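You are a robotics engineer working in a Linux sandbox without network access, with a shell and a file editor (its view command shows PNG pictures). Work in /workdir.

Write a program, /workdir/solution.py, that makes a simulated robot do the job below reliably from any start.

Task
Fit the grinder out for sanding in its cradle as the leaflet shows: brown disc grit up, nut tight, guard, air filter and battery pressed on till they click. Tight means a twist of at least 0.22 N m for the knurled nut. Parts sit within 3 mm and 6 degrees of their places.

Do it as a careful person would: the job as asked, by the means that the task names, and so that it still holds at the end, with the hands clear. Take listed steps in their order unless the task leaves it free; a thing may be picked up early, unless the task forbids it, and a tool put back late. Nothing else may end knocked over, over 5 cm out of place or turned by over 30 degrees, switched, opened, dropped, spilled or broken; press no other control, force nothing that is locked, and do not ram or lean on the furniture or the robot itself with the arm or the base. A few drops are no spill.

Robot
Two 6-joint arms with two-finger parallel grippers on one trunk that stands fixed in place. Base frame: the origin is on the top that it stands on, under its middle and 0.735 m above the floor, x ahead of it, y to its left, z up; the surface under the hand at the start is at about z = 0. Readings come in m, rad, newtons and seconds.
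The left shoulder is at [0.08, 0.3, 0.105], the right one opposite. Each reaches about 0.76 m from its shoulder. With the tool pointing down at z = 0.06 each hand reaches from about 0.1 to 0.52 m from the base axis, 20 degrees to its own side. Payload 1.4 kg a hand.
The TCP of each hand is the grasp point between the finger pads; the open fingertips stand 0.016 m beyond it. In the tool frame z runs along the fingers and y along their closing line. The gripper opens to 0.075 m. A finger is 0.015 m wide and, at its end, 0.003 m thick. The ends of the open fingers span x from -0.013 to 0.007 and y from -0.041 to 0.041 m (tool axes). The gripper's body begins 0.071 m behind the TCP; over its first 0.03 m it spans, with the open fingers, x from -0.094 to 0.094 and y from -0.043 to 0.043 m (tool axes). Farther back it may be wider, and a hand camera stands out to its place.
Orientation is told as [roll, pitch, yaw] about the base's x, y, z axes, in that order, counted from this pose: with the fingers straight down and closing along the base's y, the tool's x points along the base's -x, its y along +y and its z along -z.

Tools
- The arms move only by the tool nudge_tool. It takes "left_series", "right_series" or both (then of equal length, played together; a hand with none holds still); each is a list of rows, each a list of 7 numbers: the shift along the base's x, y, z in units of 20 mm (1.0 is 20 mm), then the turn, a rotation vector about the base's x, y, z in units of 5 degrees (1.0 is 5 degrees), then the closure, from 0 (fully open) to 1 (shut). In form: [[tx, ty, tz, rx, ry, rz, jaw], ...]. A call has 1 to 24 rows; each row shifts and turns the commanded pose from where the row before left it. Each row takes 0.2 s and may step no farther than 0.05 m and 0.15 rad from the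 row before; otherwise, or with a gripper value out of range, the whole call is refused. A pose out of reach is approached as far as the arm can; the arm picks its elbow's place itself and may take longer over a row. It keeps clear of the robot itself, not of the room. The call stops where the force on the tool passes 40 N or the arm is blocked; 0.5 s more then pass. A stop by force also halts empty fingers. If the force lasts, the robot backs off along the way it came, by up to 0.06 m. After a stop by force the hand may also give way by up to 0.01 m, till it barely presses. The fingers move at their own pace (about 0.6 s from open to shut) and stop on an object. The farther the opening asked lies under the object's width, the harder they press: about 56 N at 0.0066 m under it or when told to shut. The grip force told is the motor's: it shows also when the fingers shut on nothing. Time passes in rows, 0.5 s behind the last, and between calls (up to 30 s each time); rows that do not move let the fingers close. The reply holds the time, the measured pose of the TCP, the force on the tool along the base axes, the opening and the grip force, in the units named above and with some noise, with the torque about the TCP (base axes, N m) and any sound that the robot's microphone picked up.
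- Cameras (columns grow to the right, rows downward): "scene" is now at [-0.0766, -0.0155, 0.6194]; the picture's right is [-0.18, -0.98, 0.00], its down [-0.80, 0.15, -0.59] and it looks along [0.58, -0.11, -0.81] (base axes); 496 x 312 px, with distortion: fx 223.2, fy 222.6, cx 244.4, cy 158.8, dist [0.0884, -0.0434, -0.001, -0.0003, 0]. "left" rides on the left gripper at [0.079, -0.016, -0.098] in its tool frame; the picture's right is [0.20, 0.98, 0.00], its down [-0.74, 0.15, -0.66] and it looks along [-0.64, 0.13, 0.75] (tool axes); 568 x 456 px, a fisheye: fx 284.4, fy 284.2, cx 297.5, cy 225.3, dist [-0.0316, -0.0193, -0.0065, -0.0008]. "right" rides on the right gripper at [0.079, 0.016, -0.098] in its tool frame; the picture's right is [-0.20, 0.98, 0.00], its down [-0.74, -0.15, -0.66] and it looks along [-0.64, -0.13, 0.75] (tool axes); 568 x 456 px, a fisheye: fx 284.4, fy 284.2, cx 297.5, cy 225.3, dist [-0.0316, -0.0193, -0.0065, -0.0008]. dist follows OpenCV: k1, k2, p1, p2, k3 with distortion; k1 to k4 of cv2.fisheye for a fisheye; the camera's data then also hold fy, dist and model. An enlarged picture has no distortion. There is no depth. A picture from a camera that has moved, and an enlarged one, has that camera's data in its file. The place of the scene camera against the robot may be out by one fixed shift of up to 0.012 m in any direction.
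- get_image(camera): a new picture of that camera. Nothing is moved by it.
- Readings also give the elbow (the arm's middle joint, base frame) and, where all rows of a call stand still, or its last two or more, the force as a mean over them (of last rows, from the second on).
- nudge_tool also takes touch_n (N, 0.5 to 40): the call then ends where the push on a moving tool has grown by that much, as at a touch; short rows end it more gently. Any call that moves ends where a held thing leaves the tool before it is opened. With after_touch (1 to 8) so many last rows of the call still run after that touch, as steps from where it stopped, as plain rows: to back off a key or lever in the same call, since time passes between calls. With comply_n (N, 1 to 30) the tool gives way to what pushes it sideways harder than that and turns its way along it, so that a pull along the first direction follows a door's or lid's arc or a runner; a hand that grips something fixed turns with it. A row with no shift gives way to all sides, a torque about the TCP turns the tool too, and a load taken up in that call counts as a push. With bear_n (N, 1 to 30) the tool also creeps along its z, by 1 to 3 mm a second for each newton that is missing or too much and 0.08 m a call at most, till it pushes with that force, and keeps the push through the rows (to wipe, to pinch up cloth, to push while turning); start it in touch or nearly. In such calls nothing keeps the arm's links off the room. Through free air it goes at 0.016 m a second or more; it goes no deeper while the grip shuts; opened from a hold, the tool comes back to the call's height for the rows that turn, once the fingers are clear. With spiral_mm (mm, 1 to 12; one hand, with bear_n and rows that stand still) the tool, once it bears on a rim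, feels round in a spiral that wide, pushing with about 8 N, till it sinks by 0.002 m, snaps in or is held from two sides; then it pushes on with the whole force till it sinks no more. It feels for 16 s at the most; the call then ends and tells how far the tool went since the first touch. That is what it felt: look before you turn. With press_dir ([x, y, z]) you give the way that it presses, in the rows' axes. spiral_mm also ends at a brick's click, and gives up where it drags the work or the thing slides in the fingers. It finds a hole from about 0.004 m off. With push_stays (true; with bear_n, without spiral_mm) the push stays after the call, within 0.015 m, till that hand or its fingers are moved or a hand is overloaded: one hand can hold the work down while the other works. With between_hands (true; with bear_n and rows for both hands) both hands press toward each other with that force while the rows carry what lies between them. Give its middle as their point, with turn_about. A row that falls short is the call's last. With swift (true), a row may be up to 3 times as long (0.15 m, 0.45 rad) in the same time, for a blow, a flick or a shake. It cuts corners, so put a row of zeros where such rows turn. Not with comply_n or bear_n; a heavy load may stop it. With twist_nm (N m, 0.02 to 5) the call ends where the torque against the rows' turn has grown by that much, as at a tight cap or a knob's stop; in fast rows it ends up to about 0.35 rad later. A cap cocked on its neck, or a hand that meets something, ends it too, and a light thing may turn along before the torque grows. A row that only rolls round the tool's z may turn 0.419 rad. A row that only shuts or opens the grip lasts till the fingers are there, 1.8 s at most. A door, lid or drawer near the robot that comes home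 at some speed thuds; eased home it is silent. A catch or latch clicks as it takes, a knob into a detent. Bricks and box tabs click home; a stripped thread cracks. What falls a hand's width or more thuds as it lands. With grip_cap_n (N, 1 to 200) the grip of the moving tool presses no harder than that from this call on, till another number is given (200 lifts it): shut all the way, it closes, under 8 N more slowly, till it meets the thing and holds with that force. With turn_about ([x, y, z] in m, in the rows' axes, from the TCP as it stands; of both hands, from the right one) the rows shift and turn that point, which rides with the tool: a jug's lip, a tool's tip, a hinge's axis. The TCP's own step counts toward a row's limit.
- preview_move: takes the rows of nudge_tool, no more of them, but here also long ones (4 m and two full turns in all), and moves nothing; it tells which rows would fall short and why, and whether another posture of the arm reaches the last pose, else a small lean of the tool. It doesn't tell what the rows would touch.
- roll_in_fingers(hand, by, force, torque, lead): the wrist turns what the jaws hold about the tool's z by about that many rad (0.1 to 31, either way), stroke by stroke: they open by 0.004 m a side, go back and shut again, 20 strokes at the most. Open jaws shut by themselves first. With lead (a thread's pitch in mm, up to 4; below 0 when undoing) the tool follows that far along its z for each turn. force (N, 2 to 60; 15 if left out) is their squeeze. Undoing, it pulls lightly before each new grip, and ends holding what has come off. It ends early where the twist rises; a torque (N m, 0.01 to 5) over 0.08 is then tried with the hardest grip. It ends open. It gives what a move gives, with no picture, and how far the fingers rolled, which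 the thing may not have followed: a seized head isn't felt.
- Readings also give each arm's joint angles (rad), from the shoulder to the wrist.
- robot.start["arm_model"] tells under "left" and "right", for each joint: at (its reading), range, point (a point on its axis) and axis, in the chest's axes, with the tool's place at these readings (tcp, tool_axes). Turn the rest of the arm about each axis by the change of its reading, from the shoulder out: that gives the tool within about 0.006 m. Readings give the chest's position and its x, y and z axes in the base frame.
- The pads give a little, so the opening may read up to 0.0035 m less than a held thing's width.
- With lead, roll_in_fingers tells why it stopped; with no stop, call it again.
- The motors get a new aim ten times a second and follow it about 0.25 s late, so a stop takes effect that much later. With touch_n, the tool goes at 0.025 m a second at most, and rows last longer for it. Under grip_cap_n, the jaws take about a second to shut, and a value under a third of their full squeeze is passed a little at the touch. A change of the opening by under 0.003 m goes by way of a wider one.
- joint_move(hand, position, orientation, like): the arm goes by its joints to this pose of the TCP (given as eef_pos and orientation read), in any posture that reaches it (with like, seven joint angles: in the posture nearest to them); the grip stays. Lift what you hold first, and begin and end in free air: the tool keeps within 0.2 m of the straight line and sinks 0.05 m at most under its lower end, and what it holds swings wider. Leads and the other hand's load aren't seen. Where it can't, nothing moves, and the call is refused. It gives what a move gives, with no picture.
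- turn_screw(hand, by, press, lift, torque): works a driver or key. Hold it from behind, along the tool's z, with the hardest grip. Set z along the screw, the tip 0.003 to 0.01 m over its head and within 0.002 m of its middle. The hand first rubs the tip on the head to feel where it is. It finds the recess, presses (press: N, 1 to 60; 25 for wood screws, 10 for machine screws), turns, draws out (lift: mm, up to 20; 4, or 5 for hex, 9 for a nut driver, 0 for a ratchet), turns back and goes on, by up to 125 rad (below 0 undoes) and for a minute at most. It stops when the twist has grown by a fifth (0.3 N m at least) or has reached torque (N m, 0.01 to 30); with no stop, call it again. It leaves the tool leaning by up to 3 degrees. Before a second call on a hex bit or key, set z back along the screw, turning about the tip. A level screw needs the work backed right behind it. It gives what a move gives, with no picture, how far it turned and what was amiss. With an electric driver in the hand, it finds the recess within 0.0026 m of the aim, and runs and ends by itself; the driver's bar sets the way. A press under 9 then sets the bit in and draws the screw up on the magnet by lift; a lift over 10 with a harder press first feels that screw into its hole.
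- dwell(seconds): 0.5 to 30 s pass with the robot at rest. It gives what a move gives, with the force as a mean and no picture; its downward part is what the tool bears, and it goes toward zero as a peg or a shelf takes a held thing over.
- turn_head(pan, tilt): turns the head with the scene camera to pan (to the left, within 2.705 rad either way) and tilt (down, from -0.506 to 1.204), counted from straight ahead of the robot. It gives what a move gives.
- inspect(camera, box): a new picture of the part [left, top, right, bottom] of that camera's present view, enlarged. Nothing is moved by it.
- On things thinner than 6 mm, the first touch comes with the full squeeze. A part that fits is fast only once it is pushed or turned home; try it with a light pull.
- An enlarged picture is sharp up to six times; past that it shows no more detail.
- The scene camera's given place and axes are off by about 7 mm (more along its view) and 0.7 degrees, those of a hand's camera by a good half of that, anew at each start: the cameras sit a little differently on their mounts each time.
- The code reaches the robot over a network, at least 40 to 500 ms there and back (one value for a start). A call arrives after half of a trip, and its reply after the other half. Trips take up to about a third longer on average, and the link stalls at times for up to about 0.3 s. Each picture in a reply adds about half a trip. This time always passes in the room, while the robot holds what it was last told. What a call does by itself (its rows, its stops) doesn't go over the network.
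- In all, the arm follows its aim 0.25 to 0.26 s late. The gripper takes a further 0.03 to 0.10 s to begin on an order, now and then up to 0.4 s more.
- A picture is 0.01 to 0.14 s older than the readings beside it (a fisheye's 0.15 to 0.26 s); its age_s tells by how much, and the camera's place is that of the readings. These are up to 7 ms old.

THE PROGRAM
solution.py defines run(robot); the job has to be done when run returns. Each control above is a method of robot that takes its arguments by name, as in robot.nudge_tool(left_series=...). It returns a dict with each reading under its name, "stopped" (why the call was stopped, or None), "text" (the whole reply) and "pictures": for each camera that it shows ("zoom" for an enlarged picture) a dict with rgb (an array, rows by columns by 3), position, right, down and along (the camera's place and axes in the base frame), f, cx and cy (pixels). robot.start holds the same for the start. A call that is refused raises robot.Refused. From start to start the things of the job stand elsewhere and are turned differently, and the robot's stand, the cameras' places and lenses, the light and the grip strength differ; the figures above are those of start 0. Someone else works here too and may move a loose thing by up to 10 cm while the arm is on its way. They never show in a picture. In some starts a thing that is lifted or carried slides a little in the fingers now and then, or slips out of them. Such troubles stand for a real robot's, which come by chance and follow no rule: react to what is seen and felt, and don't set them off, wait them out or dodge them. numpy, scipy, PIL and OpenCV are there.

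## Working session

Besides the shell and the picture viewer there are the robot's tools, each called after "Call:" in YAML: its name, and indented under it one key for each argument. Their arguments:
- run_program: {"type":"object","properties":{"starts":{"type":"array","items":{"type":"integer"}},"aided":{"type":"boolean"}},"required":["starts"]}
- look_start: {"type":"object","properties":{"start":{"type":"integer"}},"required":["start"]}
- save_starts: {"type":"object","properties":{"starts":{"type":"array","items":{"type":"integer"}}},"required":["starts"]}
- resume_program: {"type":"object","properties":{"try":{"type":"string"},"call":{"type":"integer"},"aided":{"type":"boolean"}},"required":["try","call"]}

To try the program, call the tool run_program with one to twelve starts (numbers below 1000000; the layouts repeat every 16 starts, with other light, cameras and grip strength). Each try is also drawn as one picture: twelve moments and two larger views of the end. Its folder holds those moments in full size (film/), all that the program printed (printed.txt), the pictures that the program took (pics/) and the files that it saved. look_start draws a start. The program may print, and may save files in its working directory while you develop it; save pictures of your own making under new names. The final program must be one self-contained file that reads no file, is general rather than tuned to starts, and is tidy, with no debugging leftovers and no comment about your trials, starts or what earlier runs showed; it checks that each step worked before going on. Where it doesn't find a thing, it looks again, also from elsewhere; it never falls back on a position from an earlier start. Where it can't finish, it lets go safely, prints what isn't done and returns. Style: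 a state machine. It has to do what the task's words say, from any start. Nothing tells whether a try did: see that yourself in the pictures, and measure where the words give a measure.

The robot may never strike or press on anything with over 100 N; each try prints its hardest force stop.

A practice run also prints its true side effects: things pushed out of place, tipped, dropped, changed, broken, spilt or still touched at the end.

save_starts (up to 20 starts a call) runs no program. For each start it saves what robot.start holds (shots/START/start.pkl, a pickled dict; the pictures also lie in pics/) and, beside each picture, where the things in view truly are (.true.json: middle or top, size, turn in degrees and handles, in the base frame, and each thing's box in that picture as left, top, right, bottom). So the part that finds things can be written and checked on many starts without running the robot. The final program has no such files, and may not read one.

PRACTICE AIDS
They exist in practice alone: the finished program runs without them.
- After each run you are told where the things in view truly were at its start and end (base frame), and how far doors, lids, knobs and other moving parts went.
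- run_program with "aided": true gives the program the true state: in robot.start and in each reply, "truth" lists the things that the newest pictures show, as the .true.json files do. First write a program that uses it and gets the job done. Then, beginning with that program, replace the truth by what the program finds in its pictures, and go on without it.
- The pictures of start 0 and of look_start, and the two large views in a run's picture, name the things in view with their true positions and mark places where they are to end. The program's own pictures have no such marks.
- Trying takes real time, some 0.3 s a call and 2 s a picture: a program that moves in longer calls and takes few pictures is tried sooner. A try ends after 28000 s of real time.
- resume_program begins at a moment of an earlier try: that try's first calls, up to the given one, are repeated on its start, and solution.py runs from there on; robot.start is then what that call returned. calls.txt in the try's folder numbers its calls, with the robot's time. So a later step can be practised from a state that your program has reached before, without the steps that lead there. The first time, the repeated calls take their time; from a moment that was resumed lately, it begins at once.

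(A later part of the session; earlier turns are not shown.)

```bash
cd /workdir && cat src/90_job.py | head -420
```

```text
# ---------------------------------------------------------------------------------------------------------------------
# The job
# ---------------------------------------------------------------------------------------------------------------------

# How far a thing may have been shifted since it was last seen, from the least on.
AT_REST = (spread((0.1, 0.1, 0.01), (0.01, 0.01, 0.1)), spread((6, 6, 0.1), (0.1, 0.1, 6)))
IN_CRADLE = (spread(0.05, 0.03), spread((3, 1, 0.7), (1.5, 0.3, 0.5)))
IN_FINGERS = (spread((0.1, 0.03, 0.1), (0.05, 0.2, 0.05)), spread((4, 0.5, 4), (2, 8, 2)))
ON_SEAT = (spread((0.5, 0.5, 2), 1.5), spread((2, 2, 7), 5))

MOST_SETBACKS, MOST_SHIFTS, MOST_LOOKS = 12, 9, 8
DRAG_PUSH, MOST_PUSH, PULL = 3, 20, 0.015
LIGHT_GRIP, FULL_GRIP = 10, 200
NUT_PITCH, MOST_NUT_TURNS = 0.0014, 9
JOINTS_TWIST, SEATED_TWIST, TIGHT_TWIST = 0.2, 0.25, 0.45


class Job:
    """A state machine: each state is a method that returns the next one."""

    def __init__(self, robot):
        self.world = World()
        self.arms, self.eyes = Arms(robot, self.world), Eyes(robot, self.world)
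        self.planner, self.chooser = Planner(self.world), Chooser(self.world)
        self.to_do, self.unsure = list(PARTS), ["right", "left"]
        self.side, self.takes, self.tried, self.spin = "left", {}, [], np.eye(4)
        self.handled = False
        self.shifts = self.setbacks = self.attempts = 0
        self.stroke, self.turns, self.free_twists = None, 0, [JOINTS_TWIST]

    def run(self):
        state = self.survey
        while state:
            try:
                state = state()
            except Setback as setback:
                state = self.recover(setback)

    def recover(self, setback):
        print(f"Setback: {setback}.")
        self.setbacks += 1
        return self.take_stock if self.setbacks <= MOST_SETBACKS else self.give_up

    @property
    def name(self):
        return self.to_do[0]

    @property
    def part(self):
        return PARTS[self.name]

    @property
    def take(self):
        return self.takes[self.side]

    @property
    def holder(self):
        """What the part moves with: a hand, the grinder, or nothing."""
        return self.world.parent[self.name] if self.name in self.world.shapes else None

    # Getting about and looking

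    def try_travel(self, side, goal, opening=None):
        """Takes an arm to these joint angles, once the other is out of its way; tells whether there was a clear way."""
        if side != self.side and self.holder != self.side:
            self.park()
        self.side = side
        self.arms.renew_aim(side)
        way = self.planner.route(side, goal, max(self.world.gap[side], opening or 0))
        if way is not None and self.arms.follow(side, way[1:], opening=opening):
            raise Setback("the arm was stopped on its way")
        return way is not None

    def travel(self, side, goal, opening=None):
        if not self.try_travel(side, goal, opening):
            raise Setback("no clear way was found")

    def park(self):
        if np.abs(self.world.true_joints(self.side) - PARK).max() > 0.15:
            self.travel(self.side, PARK)

    def draw_back(self, wider=(0,)):
        """Opens the hand and draws it back, by the opening and the way that leave the most room."""
        world, side = self.world, self.side
        here, obstacles = world.pose(side), self.planner.obstacles()
        ways = [np.array([near_as_can(side, shift(*unit(share * EZ - here[:3, 2]) * k) @ here) for k in (0.008, 0.016, 0.027, 0.04)])
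                for share in ((0, 0.5, 2, 100) if abs(here[2, 1]) < 0.5 else (0,))]
        way, opening = max(product(ways, np.minimum(world.gap[side] + np.array(wider), FULL_GAP)), key=lambda pair: (
            self.planner.clearance(side, *pair, obstacles, close=True).clip(max=AMPLE_CLEARANCE).mean()))
        if any(wider):
            self.arms.jaws(side, opening)
        self.arms.follow(side, way, SLOW, free=False)

    def let_go(self):
        self.draw_back((0.005, 0.009, 0.014))

    def look_from_near(self, points, sides=SIDES):
        """Brings a hand's camera to a new place that shows the most of these points; tells whether there is one."""
        return any(self.try_travel(side, joints, FULL_GAP) for side, joints in self.eyes.viewpoints(self.planner, points, sides)[:6])

    def look_about(self, picture):
        """Learns from all the standing things that a picture shows; tells whether they fit it."""
        names = [name for name in ("grinder", "cradle", *list(KINDS)[1:])
                 if name in self.world.shapes and not self.world.parent[name]
                 and self.eyes.share_in_view(picture.camera, self.eyes.points_of(name), (name,)) > 0.25]
        return bool(names) and self.world.observe_all(picture, names)

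    def calibrate(self, side):
        """A hand's look at the grinder tells the errors of that arm's joints."""
        points = self.eyes.points_of("grinder")
        return any(self.look_from_near(points[points[:, 2] > 0.09], [side]) and self.look_about(self.eyes.whole(side)) for _ in range(3))

    def hunt(self, names):
        """Looks at the unseen parts of the table, by the scene camera and then by hand, till these things are found."""
        def missing():
            return [name for name in names if name not in self.world.shapes]

        self.park()
        picture = self.eyes.scene_survey(self.eyes.unseen)
        if picture:
            self.eyes.search(picture, missing())
        if "grinder" in self.world.shapes:
            self.unsure = [side for side in self.unsure if not self.calibrate(side)]
        for _ in range(5):
            if missing() and self.look_from_near(TABLE[self.eyes.unseen] + 0.005 * EZ):
                picture = self.eyes.whole(self.side)
                self.look_about(picture)
                self.eyes.search(picture, missing())
        return not missing()

    def seek_fallen(self):
        """Looks for the part in whatever way it may lie, till a guess from one picture is borne out by another."""
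        eyes, name, guesses, aimed_at = self.eyes, self.name, [], np.full(3, np.inf)
        self.park()
        picture = eyes.scene_survey(WORK_AREA)
        for _ in range(MOST_LOOKS):
            colours = picture and eyes.colours_of(picture)
            if colours:
                if eyes.confirm(picture, colours, name, guesses):
                    return True
                guesses = eyes.guesses(picture, colours, name) + [guess for guess in guesses if norm(guess.middle - aimed_at) > 0.08]
                eyes.mark_seen(picture)
            while guesses and not self.look_from_near(guesses[0].points):
                guesses = [guess for guess in guesses if norm(guess.middle - guesses[0].middle) > 0.03]
            if not guesses and not self.look_from_near(TABLE[eyes.unseen] + 0.005 * EZ):
                break
            aimed_at = guesses[0].middle if guesses else aimed_at
            picture = eyes.whole(self.side)
            self.look_about(picture)
        return False

    def share_shown(self, take):
        """How much of the part the hand's camera will show on the way in."""
        joints = near_as_can(take.side, take.tool(self.world.pose(self.name), 0.028))
        return self.eyes.as_if(take.side, joints).share_in_view(take.side, self.eyes.points_of(self.name), (self.name, take.side))

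    def look_at_rest(self, picture, needed):
        if self.holder in SIDES:
            if not self.is_seen_in_hand(picture):
                raise Setback(f"the {self.part.title} is not in the other hand")
            return
        upright = adjoint(pose(0 * EZ, self.world.pose(self.name)[:3, :3].T))
        fit = self.world.track(picture, self.name, [upright @ upset @ upright.T for upset in AT_REST], needed)
        if fit.count and fit.quality < needed:
            self.eyes.lose(self.name)
            raise Setback(f"the {self.part.title} is no longer where it was")
        if self.chooser.take_ease(self.name, self.world.pose(self.name), [self.take]) < 0.6 * self.take.ease - 0.02:
            raise Setback(f"the {self.part.title} has less room than it seemed")

    # The part in the hand

    def is_gripped(self):
        width = self.take.grip.width
        return self.world.gap[self.side] > max(width - 0.006, 0.6 * width - 0.001)

    def is_seen_in_hand(self, picture, upsets=IN_FINGERS):
        """Where the part is hidden, the fingers' opening has to vouch for it."""
        rates = adjoint(inverse(self.world.value[self.name]))
        fit = self.world.track(picture, self.name, [rates @ upset @ rates.T for upset in upsets])
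        return fit.quality >= FAIR_FIT or (not fit.count and not KINDS[self.name].level)

    def is_held(self):
        return self.is_gripped() and self.is_seen_in_hand(self.eyes.close_up(self.side, self.eyes.points_of(self.name)))

    def check_hold(self):
        if not self.is_held():
            raise Setback(f"the {self.part.title} is not in the hand")

    def points_at_seat(self):
        around = np.array(lattice((-0.03, 0.03), (-0.03, 0.03), (0.09, 0.13)))
        return np.vstack([self.eyes.points_of(self.name), carry(self.world.pose("grinder") @ self.part.at(0), around)])

    def look_at_grinder(self, camera):
        """Returns a picture of the seat. If the grinder does not fit a hand's picture, that arm's errors are sought anew."""
        picture = self.eyes.close_up(camera, self.points_at_seat())
        fit = self.world.track(picture, "grinder", IN_CRADLE)
        if camera in SIDES and fit.count > 100 and fit.quality < FAIR_FIT:
            self.world.loosen(camera + " offset", np.diag(JOINT_OFFSET ** 2) / 4)
            if not self.look_about(self.eyes.whole(camera)):
                raise Setback("the grinder is not where it seemed")
        return picture

    def look_at_seat(self, *cameras):
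        """Measures the held part against the grinder. A hand sees its disc edge-on, so the scene camera has the say."""
        seen, flat = False, KINDS[self.name].level
        for camera in ((self.side, "scene") if flat else cameras) if self.is_gripped() else ():
            picture = self.look_at_grinder(camera)
            seen |= self.is_seen_in_hand(picture, IN_FINGERS[:1] if flat and camera in SIDES else IN_FINGERS)
        if not seen:
            raise Setback(f"the {self.part.title} is not in the hand")

    def tool_over_seat(self, height):
        place = self.world.pose("grinder") @ self.part.at(height) @ self.spin @ turn(1, self.part.lean)
        return place @ inverse(self.world.value[self.name])

    def on_grinder(self):
        return self.world.relative(self.name, "grinder")[0]

    def off_seat(self):
        """The part's place against its seat, in the grinder's axes."""
        return self.on_grinder()[:3, 3] - self.part.seat

    def height(self):
        return self.on_grinder()[2, 3]

    def lower(self, height, enough):
        """Lowers the part to a height, and circles there till it has got under enough; tells whether it has."""
        for radius in (0, 0.002, 0.0035):
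            goal = self.tool_over_seat(height)
            circling = [shift(*radius * way) @ goal for way in (*circle(12), 0 * EZ) if radius]
            way = [*self.arms.straight(self.side, self.world.pose(self.side), goal), *(joint_angles(self.side, T) for T in circling)]
            self.arms.follow(self.side, way, SLOW, free=False)
            self.look_at_seat(self.side, "scene")
            if self.height() < enough and norm(self.off_seat()[:2]) < self.part.play:
                return True
        return False

    def is_on_seat(self, camera, height):
        """Looks whether the part that was let go lies level at this height of its seat."""
        world, name = self.world, self.name
        world.put(name, self.part.at(height) @ self.spin, spread(0.3, 0.5), "grinder")
        if world.track(self.look_at_grinder(camera), name, ON_SEAT).quality < FAIR_FIT:
            return None
        off = inverse(self.part.at(height) @ self.spin) @ self.on_grinder()
        return norm(off[:3, 3]) < 0.003 and lean_of(off) < 6 * DEG

    def check_seat(self, height):
        self.park()
        sits = self.is_on_seat("scene", height)
        if not sits and self.look_from_near(self.eyes.points_of(self.name)):
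            sits = self.is_on_seat(self.side, height)
        if sits is None:
            self.eyes.lose(self.name)
        if not sits:
            raise Setback(f"the {self.part.title} does not sit in its place")

    # The nut on the spindle

    def tools_at_nut(self, above=0.0):
        return self.world.pose("grinder") @ shift(z=NUT_GRIP_HEIGHT + above) @ self.stroke

    def pinch_nut(self):
        self.arms.jaws(self.side, 0.0)
        if not self.is_gripped():
            raise Setback("the nut is not between the fingers")

    def turn_hand(self, tools, pace=SWINGING, **options):
        return self.arms.follow(self.side, joint_angles(self.side, tools), pace, **options)

    def twist(self):
        """The reading of the twist about the spindle; it includes the joints' friction."""
        lever = self.world.pose(self.side)[:3, 3] - self.world.pose("nut")[:3, 3]
        return self.arms.reply[self.side + "_wrist_torque"][2] + np.cross(lever, self.arms.reply[self.side + "_force"])[2]

    def swing_back(self, step=-1):
        self.arms.jaws(self.side, self.take.grip.opening)
        if self.turn_hand(self.tools_at_nut()[step::-1]):
            raise Setback("the hand was stopped at the nut")

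    # The states

    def survey(self):
        for side in SIDES:
            self.eyes.mount_hand_camera(side, self.arms.reply)
        for side in SIDES:
            self.arms.follow(side, [np.r_[self.world.joints[side][0], PARK[1:]], PARK])
        self.eyes.mount_scene_camera()
        self.hunt(KINDS)
        return self.find

    def find(self):
        """A part that has not been handled most likely stands upright; else it may lie anyhow, or even on its seat."""
        for name in ("grinder", self.name):
            if name not in self.world.shapes and not (self.handled and name == self.name):
                self.hunt([name])
            if name not in self.world.shapes and not (name == self.name and self.seek_fallen()):
                self.eyes.unseen = WORK_AREA.copy()
                raise Setback(f"the {name} was not found")
        off, top = self.off_seat(), self.part.release - self.part.seat[2] if self.name == "nut" else 0
        if norm(off[:2]) > 0.003 or off[2] > top + 0.003 or lean_of(self.on_grinder()) > 8 * DEG or (self.part.clicks and not self.arms.clicks):
            return self.approach
        self.world.attach(self.name, "grinder")
        return self.reach_nut if self.name == "nut" else self.verify

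    def approach(self):
        world, name = self.world, self.name
        takes = self.chooser.best_takes(name, self.shifts < 2 and not KINDS[name].level, self.tried)
        takes = [take for take in takes if take.direct or self.shifts < MOST_SHIFTS][:16]
        for take in sorted(takes, key=lambda take: -take.score - 0.6 * min(self.share_shown(take), 0.4)):
            lookout = near_as_can(take.side, shift(z=0.02) @ take.tool(world.pose(name), HOVER))
            if self.try_travel(take.side, lookout, take.grip.opening):
                self.takes[take.side] = take
                break
        else:
            self.eyes.lose(name)
            raise Setback(f"the {self.part.title} cannot be gripped where it lies")
        picture = self.eyes.whole(self.side)
        self.look_about(picture)
        self.look_at_rest(picture, GOOD_FIT)
        return self.close_in

    def close_in(self):
        world, name, side, take = self.world, self.name, self.side, self.take
        self.tried.append(take)
        past = 0 if take.grip.on_rim or self.holder in SIDES else -0.003
        self.arms.follow(side, joint_angles(side, np.array([take.tool(world.pose(name), back) for back in (0.05, 0.028)])), STEADY)
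        self.look_at_rest(self.eyes.close_up(side, self.eyes.points_of(name)), FAIR_FIT)
        way = np.array([take.tool(world.pose(name), back) for back in (0.026, 0.018, 0.009, past)])
        self.arms.home_in(side, way[0], way[1, :3, 3] - way[0, :3, 3])
        if self.arms.follow(side, joint_angles(side, way[1:]), SLOW, free=False):
            raise Setback("the hand was stopped on its way in")
        return self.grasp if take.slide is None else self.drag

    def drag(self):
        world, name, take = self.world, self.name, self.take
        self.shifts, self.tried = self.shifts + 1, []
        way = joint_angles(self.side, np.array(take.way_on(world.pose(name))))
        self.arms.follow(self.side, way, SLOW, free=False, push=DRAG_PUSH)
        world.value[name] = shift(*take.slide[-1, :3]) @ world.value[name]
        world.loosen(name, spread((4, 4, 0), 0))
        self.arms.glide(self.side, shift(z=0.01) @ world.pose(self.side), SLOW, free=False)
        self.draw_back()
        return self.approach

    def grasp(self):
        world, arms, name, side, held = self.world, self.arms, self.name, self.side, self.take.grip.held
        giver, self.handled = self.holder in SIDES and self.holder, True
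        if self.take.grip.on_rim and not giver:
            arms.jaws(side, 0.0, grip_cap_n=LIGHT_GRIP)
            arms.glide(side, shift(z=0.03) @ world.pose(side), SLOW, free=False)
        arms.jaws(side, 0.0, grip_cap_n=FULL_GRIP)
        if not self.is_gripped():
            if not giver:
                self.eyes.lose(name)
            raise Setback(f"the fingers missed the {self.part.title}")
        world.put(name, inverse(held), adjoint(held) @ spread((3, 0.7, 3), (1.5, 4, 1.5)) @ adjoint(held).T, side)
        self.attempts = arms.clicks = 0
        return self.withdraw if giver else self.lift

    def hand_over(self):
        """The other hand takes the part over in the air, by a grip that suits it better."""
        self.shifts += 1
        for joints, take in self.chooser.meetings(self.name, self.side) if self.shifts < MOST_SHIFTS else ():
            if self.try_travel(other(take.side), joints):
                self.check_hold()
                if self.try_travel(take.side, near_as_can(take.side, take.tool(self.world.pose(self.name), HOVER)), take.grip.opening):
                    self.takes[take.side] = take
                    self.look_at_rest(self.eyes.whole(take.side), FAIR_FIT)
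                    return self.close_in
        self.side = self.holder
        return self.put_down

    def withdraw(self):
        """The hand that gave the part lets go of it."""
        self.side = other(self.holder)
        self.let_go()
        self.park()
        self.side = self.holder
        self.check_hold()
        return self.carry if self.take.direct else self.set_aside

    def put_down(self):
        """Lays the part on a free spot of the table in whatever way it is held."""
        world, name, side = self.world, self.name, self.side
        points = np.vstack([self.planner.load(side), hand_balls(side, round(world.gap[side] / MM))[:, :3]])
        for spot, tilt in product(self.chooser.free_spots(name), (20, 40)):
            tool = pointing(np.arctan2(*(spot - base_of(side)[:2])[::-1]), tilt * DEG)
            tool = shift(*spot - (tool @ world.value[name])[:2, 3], -carry(tool, points)[:, 2].min()) @ tool
            if self.try_travel(side, joint_angles(side, shift(z=0.04) @ tool)):
                self.arms.glide(side, tool, SLOW, free=False)
                self.eyes.lose(name)
                self.let_go()
                return self.find if self.setbacks <= MOST_SETBACKS else self.give_up
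        raise Setback(f"there is no room to put the {self.part.title} down")

    def lift(self):
        world, side = self.world, self.side
        here = world.pose(side)
        ways = [np.array([near_as_can(side, shift(*way * k) @ here) for k in (0.02, 0.035, HOVER)]) for way in (EZ, -here[:3, 2])]
        obstacles, load = self.planner.obstacles(), self.planner.load(side)
        way = max(ways, key=lambda Q: min(0.01, self.planner.clearance(side, Q, world.gap[side], obstacles, load).min()))
        self.arms.follow(side, way, STEADY)
        self.check_hold()
        return self.carry if self.take.direct else self.set_aside

    def set_aside(self):
        world, name, side = self.world, self.name, self.side
        self.shifts, self.tried = self.shifts + 1, []
        place = None if KINDS[name].level else self.chooser.resting_place(name, side, inverse(world.value[name]), world.gap[side])
        if place is None:
            return self.hand_over if self.setbacks <= MOST_SETBACKS else self.put_down
        self.travel(side, joint_angles(side, shift(z=0.03) @ place @ inverse(world.value[name])))
        self.check_hold()
        self.arms.glide(side, shift(z=-0.003) @ place @ inverse(world.value[name]), SLOW, free=False)
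        world.attach(name, None)
        self.let_go()
        world.loosen(name, spread(2, 2))
        world.rest(name, place)
        self.arms.follow(side, [near_as_can(side, shift(z=0.02) @ world.pose(side))], STEADY)
        return self.approach if self.setbacks <= MOST_SETBACKS else self.give_up
```

```bash
cd /workdir && sed -n 421,600p src/90_job.py
```

```text
    def carry(self):
        world, name, side, part = self.world, self.name, self.side, self.part
        self.attempts += 1
        eases = self.chooser.seat_ease(name, side, inverse(world.value[name]), world.gap[side])
        if eases.max() <= 0 or self.attempts > 3:
            return self.set_aside
        self.spin = spins_of(name)[np.argmax(eases + 0.1 * (np.roll(eases, 1) + np.roll(eases, -1)))]
        self.travel(side, near_as_can(side, self.tool_over_seat(part.clear + 0.025)))
        self.look_at_seat("scene", side)
        return self.align

    def align(self):
        side, height = self.side, self.part.entry + 0.005
        self.arms.glide(side, self.tool_over_seat(height + 0.009), SLOW)
        self.look_at_seat(side, "scene")
        for _ in range(4):
            self.arms.settle(side, self.tool_over_seat(height))
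            if norm(self.off_seat()[:2]) < 0.8 * MM:
                break
        self.look_at_seat(side)
        return self.insert

    def insert(self):
        part = self.part
        inside = part.entry - part.lead_in
        if not self.lower(max(inside - 0.0067, part.release - 0.002), max(inside, part.release + 0.002)):
            if self.height() > inside + 0.0028 or norm(self.off_seat()[:2]) > 0.0015:
                raise Setback(f"the {part.title} does not go on")
        if self.height() > part.release + 0.003 and not self.lower(part.release, part.release + 0.006):
            raise Setback(f"the {part.title} jams")
        return self.press if part.clicks and not self.arms.clicks else self.release

    def press(self):
        """Pushes ever harder till the part clicks. If none is heard, a light pull tells whether it is fast."""
        arms, side = self.arms, self.side
        aim, force = arms.aim[side], 0
        point = (self.world.pose(side)[:3, 3] + 2 * self.world.pose(self.name)[:3, 3]) / 3
        while not arms.clicks and force < MOST_PUSH:
            arms.bear(side, aim, point, force + np.array([1, 2, 3, 3]))
            force += 3
        arms.bear(side, aim, point, np.linspace(force, 0, 5))
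        if not arms.clicks:
            seated = self.world.pose(side)
            arms.glide(side, shift(z=PULL) @ seated, SLOW, free=False)
            self.look_at_seat(side, "scene")
            if self.off_seat()[2] > PULL / 3:
                raise Setback(f"the {self.part.title} did not click")
            arms.glide(side, seated, SLOW, free=False)
        return self.release

    def release(self):
        self.world.attach(self.name, "grinder")
        self.let_go()
        return self.reach_nut if self.name == "nut" else self.verify

    def reach_nut(self):
        world = self.world
        side, grip, angles = self.chooser.stroke()
        self.takes[side], self.stroke = Take(side, grip, np.eye(4), -EZ, 1, True), turn(2, angles) @ grip.tool
        self.travel(side, near_as_can(side, self.tools_at_nut(0.03)[0]), grip.opening)
        for above in (0.03, 0.012):
            self.arms.follow(side, [near_as_can(side, self.tools_at_nut(above)[0])], SLOW)
            if self.is_on_seat(side, np.clip(self.height(), self.part.seat[2], self.part.release)) is None:
                self.eyes.lose("nut")
                raise Setback("the nut is not on the spindle")
        self.arms.home_in(side, self.tools_at_nut()[0])
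        return self.tighten if self.height() < self.part.seat[2] + 0.003 else self.screw

    def screw(self):
        """One stroke; the twist cuts it short once the nut is seated."""
        self.pinch_nut()
        if self.turn_hand(self.tools_at_nut(), free=False, twist_nm=SEATED_TWIST):
            self.let_go()
            return self.reach_nut
        self.free_twists.append(self.twist())
        self.swing_back()
        turned = (len(self.stroke) - 1) * STROKE_STEP / 360
        self.turns += turned
        self.world.value["nut"] = self.part.at(max(self.height() - NUT_PITCH * turned, self.part.seat[2]))
        if self.turns > MOST_NUT_TURNS:
            self.turns = 0
            raise Setback("the nut does not run down")
        return self.screw

    def tighten(self):
        """Step by step, till the twist has grown well past what is asked."""
        self.pinch_nut()
        for step, tool in enumerate(self.tools_at_nut()[1:]):
            if self.turn_hand(tool[None], SLOW, free=False):
                raise Setback("the fingers slipped off the nut")
            twist = self.twist() - np.median(self.free_twists)
            if twist > TIGHT_TWIST:
                self.let_go()
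                return self.verify
            if step > 3 and twist < TIGHT_TWIST / 3:
                break
        self.swing_back(step)
        return self.screw

    def verify(self):
        self.check_seat(self.part.seat[2])
        shapes, seat = self.world.shapes, self.part.at(self.part.seat[2]) @ turn(2, yaw_of(self.on_grinder()))
        shapes["grinder"] = shapes["grinder"].with_part(shapes.pop(self.name), seat)
        self.to_do.pop(0)
        self.shifts, self.setbacks, self.tried, self.handled = 0, 0, [], False
        return self.find if self.to_do else self.finish

    def take_stock(self):
        """After a setback: finds out whether the hand still has the part, and gets it clear."""
        if self.holder == other(self.side):
            self.let_go()
            self.park()
            self.side = self.holder
        world, side = self.world, self.side
        if self.holder == side and self.part.clicks and self.arms.clicks and norm(self.off_seat()) < 0.01:
            return self.release
        held = self.holder == side and self.is_held()
        if held or (self.holder == side and world.gap[side] > 0.003 and self.is_gripped()):
            rise = self.part.clear + 0.02 - self.height() if norm(self.off_seat()[:2]) < 0.02 else 0.02
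            self.arms.follow(side, [near_as_can(side, shift(z=z) @ world.pose(side)) for z in np.linspace(0, max(rise, 0.01), 6)[1:]], STEADY)
            return self.put_down if not held else self.carry if self.take.direct else self.set_aside
        if self.holder == side:
            self.eyes.lose(self.name)
        if self.planner.clearance(side, world.true_joints(side)[None], world.gap[side], self.planner.obstacles()) < ROUTE_CLEARANCE:
            self.let_go()
        return self.reach_nut if self.name == "nut" and self.holder == "grinder" else self.find

    def finish(self):
        self.park()
        print("The grinder is fitted out for sanding.")

    def give_up(self):
        """Puts down what the hand holds, draws the arm back and tells what is left."""
        if self.holder in SIDES and self.setbacks == MOST_SETBACKS + 1 and self.is_gripped():
            self.setbacks += 1
            return self.set_aside
        with suppress(Setback):
            if self.holder not in SIDES:
                self.let_go()
            self.park()
        print("Not done: " + ", ".join(PARTS[name].title for name in self.to_do) + ".")


def run(robot):
    Job(robot).run()
```

```bash
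cd /workdir && cat src/80_parts.py
```

```text
# ---------------------------------------------------------------------------------------------------------------------
# The parts: how they can be held, where they belong, and the choice among the holds
# ---------------------------------------------------------------------------------------------------------------------

SPINDLE_TOP = 0.164
HOVER = 0.055
TILTS = (-30, -15, 0, 10, 18, 25, 32, 39, 46)
DIPS = (0, 16, 24, 32, 40, 48)
ALONG_X, ALONG_Y = turn(2, np.pi / 2), np.eye(4)
GOOD_TAKE = 0.3
HOOK_DEPTH = 0.003
AMPLE_SPACE = 0.055
MEETING_ROOM = (0.2, -0.12, 0.14), (0.38, 0.12, 0.34)
NUT_GRIP_HEIGHT = 0.1595
STROKE_STEP, STROKE_STEPS = 5, 36


@dataclass
class Grip:
    """The tool's pose in a thing's frame as the jaws begin to close (tool) and once it is lifted (held)."""
    tool: np.ndarray
    held: np.ndarray
    width: float
    opening: float
    cost: float
    on_rim: bool = False
    in_hole: bool = False

    def sinks(self, T):
        """Whether a fingertip would be in the table with the tool at pose T."""
        return T[2] @ (0, 0, 0.016, 1) - np.abs(T[2, :2]) @ (0.0055, self.opening / 2 + 0.002) < -0.0015


def side_grip(at, heading, tilt, width, opening, cost=0.0):
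    """Upright fingers whose lowest corners flank the point at; mm and degrees."""
    t = tilt * DEG
    behind, above = 1.5 + 0.13 * tilt, 16 * np.cos(t) + 5.5 * abs(np.sin(t))
    tool = shift(*np.array(at) * MM) @ turn(2, heading * DEG) @ shift(-behind * MM, 0, above * MM) @ pointing(0, t)
    return Grip(tool, tool, width * MM, opening * MM, cost + abs(tilt - 25) / 400)


def ring_grips(width):
    return [side_grip((0, 0, 0), 0, tilt, width, width + 16) for tilt in TILTS]


def hooks(top):
    """Shut fingers with a corner of their tips in a ring's hole."""
    grips = []
    for tilt, lean in product(range(-42, 55, 6), range(-20, 21, 10)):
        tool = shift(z=top * MM - HOOK_DEPTH) @ turn(2, 0.3 * lean * DEG) @ turn(0, lean * DEG) @ side_grip((0, 0, 0), 0, tilt, 0, 0).tool
        grips.append(Grip(tool, tool, 0, 0, 0.15 * (abs(tilt) < 18) + abs(lean) / 200, in_hole=True))
    return grips


def guard_grips():
    return [side_grip(57 * circle(1, at, at)[0] + 32 * EZ, at + across, tilt, 2, 24)
            for at, across, tilt in product(range(-72, 73, 18), (-90, 90), TILTS[2:])]


def battery_grips():
    return ([side_grip((4, 0, 74), heading, tilt, 62.6, 75) for heading, tilt in product((0, 180), TILTS)]
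            + [side_grip((5.5, 0, 83), heading, tilt, 44.1, 58, 0.1) for heading, tilt in product((-90, 90), TILTS)])


def rim_grips(height, thickness, dips=DIPS):
    """One finger over a disc's rim and one under it. Near the table the hand has to dip, and the disc dips with it."""
    grips = []
    for dip, slant, roll in product(dips, range(-60, 61, 15), (-90, 90)):
        pinch = shift(-0.042, 0, height * MM) @ turn(2, slant * DEG)
        tool, held = (pinch @ pointing(0, (90 - angle) * DEG, roll * DEG) @ shift(z=-0.009) for angle in (dip, 0))
        grips.append(Grip(tool, held, thickness * MM, (thickness + 16 + abs(dip) * 0.4) * MM, abs(dip) / 80, on_rim=True))
    return grips


def pinches(at, across, width, depths, rolls=(0, 180)):
    """Grips from all round a closing line, turned from the y axis by across; the tips reach one of the depths past it."""
    tools = [(shift(*np.array(at) * MM) @ across @ pointing(0, angle * DEG, roll * DEG) @ shift(0.002, 0, (depth - 16) * MM), depth)
             for angle, roll, depth in product(range(0, 360, 15), rolls, depths)]
    return [Grip(tool, tool, width * MM, min((width + 16) * MM, FULL_GAP), (max(depths) - depth) / 100) for tool, depth in tools]


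def hole_pinches(top, depth):
    """A corner of one finger in a disc's hole and the other finger at its rim, from either face."""
    grips = [replace(side_grip((0, 27.5, top - depth), 0, tilt, 45, 51, 0.25), in_hole=True) for tilt in (-32, 32, 39, 46)]
    return grips + turned_over(grips, top / 2)


def turned_over(grips, middle):
    flip = shift(z=2 * middle * MM) @ turn(0, np.pi)
    return [replace(grip, tool=flip @ grip.tool, held=flip @ grip.held) for grip in grips]


@dataclass
class Part:
    """seat: its place on the grinder. entry, release: the heights there at which it first touches and is let go.
    By lead_in below its entry it can no longer sit on a rim.
    It is fitted with one of the grips; spare grips and hooks only serve to carry or drag it to a better place,
    and fallen grips to pick it up when it lies otherwise than upright."""
    title: str
    seat: tuple
    entry: float
    release: float
    grips: list
    spare_grips: list = ()
    hooks: list = ()
    fallen_grips: list = ()
    clicks: bool = False
    lean: float = 0.0
    play: float = 0.005
    lead_in: float = 0.0033

    def at(self, height):
        return shift(*self.seat[:2], height)

    @property
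    def clear(self):
        """The height from which on it can move sideways."""
        return self.entry if self.seat[0] else SPINDLE_TOP


PARTS = {
    "guard": Part("guard", (0, 0, 0.1049), 0.1217, 0.105, guard_grips(), clicks=True,
                  fallen_grips=[grip for at in (-72, 72) for grip in pinches(57 * circle(1, at, at)[0] + 36 * EZ, turn(2, (at + 90) * DEG), 2, [8])]
                  + pinches((0, 0, 7), ALONG_Y, 55.4, [4])),
    "flange": Part("steel flange", (0, 0, 0.1258), SPINDLE_TOP, 0.128, ring_grips(38), hooks=hooks(7.6),
                   fallen_grips=pinches((0, 0, 3.8), ALONG_Y, 38, (0, 3, 6), [0])),
    "pad": Part("backing pad", (0, 0, 0.1338), SPINDLE_TOP, 0.135, rim_grips(14, 7.5),
                fallen_grips=rim_grips(14, 7.5, -np.array(DIPS[1:])) + turned_over(ring_grips(36), 2.3) + hole_pinches(18, 4.5)[:4]),
    "disc": Part("brown disc", (0, 0, 0.1519), SPINDLE_TOP, 0.158, rim_grips(0.5, 1), lean=7 * DEG,
                 fallen_grips=rim_grips(0.5, 1, -np.array(DIPS[1:])) + hole_pinches(1, 1)),
    "nut": Part("knurled nut", (0, 0, 0.153), SPINDLE_TOP, 0.1605, ring_grips(40), hooks=hooks(14) + turned_over(hooks(14), 7), play=0.002,
                fallen_grips=pinches((0, 0, 7), ALONG_Y, 40, (1, 4, 7), [0])),
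    "filter": Part("air filter", (0.152, 0, 0.0583), 0.0987, 0.059, [side_grip((0, 0, 25), 0, t, 56.8, 75) for t in TILTS],
                   [side_grip((0, 0, 34), 90, t, 41.8, 60, 0.1) for t in TILTS], clicks=True,
                   fallen_grips=pinches((0, 0, 10), ALONG_Y, 56.8, [4]) + pinches((0, 26.5, 18), ALONG_X, 41.8, [6])),
    "battery": Part("battery", (0.2404, 0, 0.028), 0.105, 0.029, battery_grips(), clicks=True, lead_in=0.011,
                    fallen_grips=pinches((5, 0, 38), ALONG_Y, 62.6, [10]) + pinches((1.2, 0, 38), ALONG_X, 52.5, [10])),
}


@dataclass
class Take:
    """A hand's way to a thing: the grip, with the thing's frame spun by one of its symmetries, and the way in."""
    side: str
    grip: Grip
    spin: np.ndarray
    way: np.ndarray
    score: float
    direct: bool
    ease: float = 0.0
    slide: np.ndarray = None

    def tool(self, T, back=0.0):
        return T @ self.spin @ shift(*-back * self.way) @ self.grip.tool

    def is_like(self, take):
        return take.side == self.side and norm(to_twist(inverse(take.tool(np.eye(4))) @ self.tool(np.eye(4)))[3:]) < 20 * DEG

    def way_in(self, T):
        return [self.tool(T, back * HOVER) for back in (0, 0.25, 0.55, 1)]

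    def way_on(self, T):
        return [] if self.slide is None else [self.slid(T, k) for k in range(1, len(self.slide))]

    def slid(self, T, k):
        """The tool at a step of a drag; each step is a twist about the hole."""
        hole = shift(*T[:2, 3], HOOK_DEPTH)
        return hole @ from_twist(self.slide[k]) @ inverse(hole) @ self.tool(T)


def spins_of(name):
    count = KINDS[name].symmetry or 24
    return turn(2, np.arange(count) * 2 * np.pi / count)


def raised(heights):
    return np.array([shift(z=height) for height in heights])


def freed(width):
    return min(width + 0.005, FULL_GAP)


def room_at(points, obstacles):
    return np.min([shape.distance(carry(inverse(T), points), 1.0) for shape, T in obstacles], 0)


class Chooser:
    def __init__(self, world):
        self.world, self.planner, self.random = world, Planner(world), np.random.default_rng(0)

    def without(self, name):
        """A chooser for the time when no hand holds this part."""
        twin = self.world.copy()
        twin.forget(name)
        return Chooser(twin)

    @staticmethod
    def stretch(side, T):
        """An arm that reaches far is a less exact one."""
        return max(0.0, norm(T[:2, 3] - base_of(side)[:2]) - 0.42)

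    def put_ease(self, name, side, held, width, places, heights):
        """For each of the places, how easily this hold lowers the part through the heights and lets go at the first."""
        poses = raised(heights) @ places[:, None] @ held
        tools = np.concatenate([poses[:, :1], poses, poses[:, :1] @ shift(z=-0.03)], 1)
        gaps = [freed(width), *[width] * len(heights), freed(width)]
        return self.planner.ease(side, tools, gaps, self.planner.obstacles((name,)))

    def seat_ease(self, name, side, held, width):
        """The same for each spin of the part on its seat."""
        part = PARTS[name]
        places = self.world.pose("grinder") @ part.at(0) @ spins_of(name) @ turn(1, part.lean)
        return self.put_ease(name, side, held, width, places, (part.release, (part.release + part.clear) / 2, part.clear + 0.008))

    def seating_grips(self, name, fallen=False):
        """The sides and grips with which the part can be fitted, and how easily."""
        grips = [*PARTS[name].grips, *(grip for grip in PARTS[name].fallen_grips if grip.on_rim and fallen)]
        holds, alone = {grip.held.tobytes(): grip for grip in grips}, self.without(name)
        ease = {(side, key): alone.seat_ease(name, side, grip.held, grip.width).max()
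                for side in SIDES for key, grip in holds.items()}
        options = [(side, grip, ease[side, grip.held.tobytes()]) for side in SIDES for grip in grips]
        return [option for option in options if option[2] > 0.05]

    def take_ease(self, name, T, takes):
        """How easily one hand goes through each of these takes of the part at pose T."""
        obstacles = self.planner.obstacles((name,)) + [(KINDS[name].shape, T)] * (not takes[0].grip.in_hole)
        tools = np.array([take.way_in(T) + take.way_on(T) for take in takes])
        return self.planner.ease(takes[0].side, tools, [[take.grip.opening] for take in takes], obstacles)

    def takes(self, name, T, options, direct):
        """The ways to take the part from pose T with these sides and grips, the best first."""
        takes = []
        for side, in_hole in product(SIDES, (False, True)):
            some = [Take(side, grip, spin, way, score, direct) for hand, grip, score in options if (hand, grip.in_hole) == (side, in_hole)
                    for spin in spins_of(name) if (tool := T @ spin @ grip.tool)[2, 2] < 0.5 and not grip.sinks(tool)
                    for way in (grip.tool[:3, 2], -(T @ spin)[2, :3])[:1 if grip.on_rim else 2]]
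            for take, ease in zip(some, self.take_ease(name, T, some) if some else ()):
                if ease > 0:
                    score = min(ease, take.score) + 0.1 * (ease + take.score) - take.grip.cost - self.stretch(side, T)
                    takes.append(replace(take, score=score, ease=ease))
        return sorted(takes, key=lambda take: -take.score)

    def drags(self, name):
        """Ways to draw a ring along the table to where there is more room. They grow step by step, and the best go on."""
        T, obstacles, random = self.world.pose(name), self.planner.obstacles((name,)), self.random
        column = T[:3, 3] + np.outer((0.005, 0.04, 0.065, 0.09), EZ)
        least, drags = min(room_at(column, obstacles)[0], 0.023) - 0.002, []
        hooked = self.takes(name, T, [(side, hook, 1) for side in SIDES for hook in PARTS[name].hooks], False)
        front = [replace(take, slide=np.zeros((2, 6))) for take in hooked[:60]]
        while front and len(front[0].slide) < 22:
            grown, cells, odds = [], {}, np.exp([4 * take.score for take in front])
            for take in random.choice(front, 400, p=odds / odds.sum()):
                step = take.slide[-1] - take.slide[-2] + random.normal(0, (0.003, 0.003, 0, 0.02, 0.02, 0.025))
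                step = np.r_[0.009 * unit(step[:3]), 0.8 * step[3:]]
                grown.append(replace(take, slide=np.vstack([take.slide, take.slide[-1] + step])))
            for side in SIDES:
                some = [take for take in grown if take.side == side]
                if not some:
                    continue
                ends, tools = np.array([take.slide[-1] for take in some]), np.array([take.slid(T, -1) for take in some])
                rooms, eases = room_at(column + ends[:, None, :3], obstacles), self.planner.ease(side, tools[:, None], 0, obstacles)
                for take, end, room, ease in zip(some, ends, rooms, eases):
                    if ease > 0 and room[0] > least and norm(end[3:]) < 0.45:
                        take.score, take.ease = min(take.score, ease - take.grip.cost) - 0.02 * (1 - ease), min(take.ease, ease)
                        cells.setdefault((side, *(end[:2] // 0.015)), []).append((take.score + 0.3 * ease, take))
                        if room.min() > 0.8 * AMPLE_SPACE:
                            cost = max(0, 1 - room.min() / AMPLE_SPACE) + norm(end[:2]) + norm(end[3:]) / 5
                            drags.append(replace(take, score=take.score + 0.1 * (ease - 1) - cost))
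            front = [take for cell in cells.values() for _, take in sorted(cell, key=lambda pair: -pair[0])[:3]]
        return sorted(drags, key=lambda take: -take.score)[:12]

    def best_takes(self, name, may_shift, tried):
        """Ways that lead straight to the seat; where those are poor, ways to move the part to a better place first.
        What is like a way that was tried before ranks lower."""
        part, T = PARTS[name], self.world.pose(name)
        fallen = lean_of(T) > 3 * DEG or abs(T[2, 3] - KINDS[name].level) > 0.004
        takes = self.takes(name, T, self.seating_grips(name, fallen), True)
        if not takes or (takes[0].score < GOOD_TAKE and (may_shift or fallen)):
            grips = (*part.grips, *part.spare_grips, *part.fallen_grips[:None if fallen else 0])
            takes += self.takes(name, T, [(side, grip, 0.6) for side in SIDES for grip in grips], False)
        if part.hooks and carry(T, KINDS[name].shape.skin)[:, 2].max() < 0.016 and (not takes or (max(take.score for take in takes) < GOOD_TAKE and may_shift)):
            takes += self.drags(name)
        takes = [replace(take, score=take.score + 0.1 * take.direct - 0.12 * sum(map(take.is_like, tried))) for take in takes]
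        return sorted(takes, key=lambda take: -take.score)

    def meetings(self, name, side):
        """Postures in which this hand can offer the part to the other, each with that hand's take; the best first."""
        world, part, taker, up = self.world, PARTS[name], other(side), shift(z=1.0)
        hold, seating = inverse(world.value[name]), {id(grip): ease for hand, grip, ease in self.seating_grips(name) if hand == taker}
        takes = []
        for grip in (grip for grip in (*part.grips, *part.spare_grips) if np.allclose(grip.tool, grip.held)):
            some = [Take(taker, grip, spin, grip.tool[:3, 2], 0, id(grip) in seating) for spin in spins_of(name)]
            hand, tools = hand_balls(taker, round(grip.opening / MM)), np.array([take.way_in(up) for take in some])
            gaps = self.planner.distance(carry(tools, hand[:, :3]), hand[:, 3], [(world.shape(side), up @ hold)], True).min(1)
            takes += [replace(take, score=min(gap / AMPLE_CLEARANCE, 1) + 0.7 * take.direct + seating.get(id(grip), 0) - grip.cost)
                      for take, gap in zip(some, gaps) if gap > 0.3 * AMPLE_CLEARANCE]
        takes = sorted(takes, key=lambda take: -take.score - self.random.normal(0, 0.1))[:120]
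        places = np.tile(np.eye(4), (30000, 1, 1))
        places[:, :3, :3] = Rotation.from_quat(self.random.normal(size=(len(places), 4))).as_matrix()
        places[:, :3, 3] = self.random.uniform(*MEETING_ROOM, (len(places), 3))
        rooms = joint_room(joint_angles(side, places[:, None] @ hold @ raised((0, -HOVER)))).min(1)
        places, rooms, options = places[rooms > 0.22][:1500], rooms[rooms > 0.22][:1500], []
        for take in takes:
            room = np.minimum(rooms, joint_room(joint_angles(taker, places[:, None] @ take.way_in(np.eye(4))[::3])).min(1))
            scores = take.score + 4 * np.minimum(room, 0.35) - 3 * places[:, 2, 3]
            options += [(scores[k], places[k], take) for k in np.argsort(-scores)[:3] if room[k] > 0.15]
        for _, T, take in sorted(options, key=lambda option: -option[0])[:80]:
            twin, joints = world.copy(), joint_angles(side, T @ hold)
            twin.joints[side] = joints - world.joint_error(side)
            take = replace(take, ease=Chooser(twin).take_ease(name, T, [take])[0])
            clear = self.planner.clearance(side, joints[None], world.gap[side], self.planner.obstacles(), self.planner.load(side))
            if take.ease > 0.25 and clear[0] >= ROUTE_CLEARANCE:
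                yield joints, take

    def free_spots(self, name):
        """A few spots of the table with room for the part, the handiest first."""
        spots = np.array(lattice(np.arange(0.14, 0.46, 0.04), np.arange(-0.4, 0.25, 0.04), [0.02]))
        room = room_at(spots, self.planner.obstacles((name,))) - norm(KINDS[name].shape.skin[:, :2], axis=1).max()
        appeal = np.minimum(room, 0.09) - 0.15 * norm(spots[:, :2] - (0.26, -0.12), axis=1)
        spots, appeal = spots[room > 0.02], appeal[room > 0.02]
        for _ in range(min(5, len(spots))):
            spot = spots[appeal.argmax()]
            appeal -= 0.05 * (norm(spots - spot, axis=1) < 0.09)
            yield spot[:2]

    def stroke(self):
        """The side, the grip and the falling angles about the spindle that give the nut its longest easy turn."""
        angles, obstacles, options = -np.arange(0, 720, STROKE_STEP) * DEG, self.planner.obstacles(("nut",)), []
        places = self.world.pose("grinder") @ turn(2, angles[:len(angles) // 2, None]) @ raised((NUT_GRIP_HEIGHT, SPINDLE_TOP))
        for side, grip in product(SIDES, PARTS["nut"].grips):
            easy = np.tile(self.planner.ease(side, places @ grip.tool, grip.opening, obstacles) > 0.2, 2)
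            for run in np.split(np.arange(len(easy)), np.flatnonzero(~easy)):
                run = run[1:STROKE_STEPS]
                options.append((len(run) / STROKE_STEPS - 4 * grip.cost - 2 * self.stretch(side, places[0, 0]), side, grip, run))
        _, side, grip, run = max((option for option in options if len(option[3]) > 8), key=lambda option: option[0])
        return side, grip, angles[run]

    def resting_place(self, name, side, held, width):
        """A free place on the table to which this hold can bring the part, and from which it is easy to fit."""
        options, best = sorted(self.seating_grips(name), key=lambda option: option[1].cost - option[2])[:24], (-9, None)
        for spot in self.free_spots(name):
            places = shift(*spot) @ turn(2, np.arange(0, 360, 20) * DEG)
            eases = self.put_ease(name, side, held, width, places, (0, 0.025, HOVER))
            for k in np.argsort(-eases)[:len(places) if KINDS[name].symmetry else 1]:
                if eases[k] > max(best[0], 0):
                    takes = self.without(name).takes(name, places[k], options, True)
                    best = max(best, (min(eases[k], takes[0].score if takes else -1), places[k]), key=lambda pair: pair[0])
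            if best[0] > 0.7:
                break
        return best[1]
```

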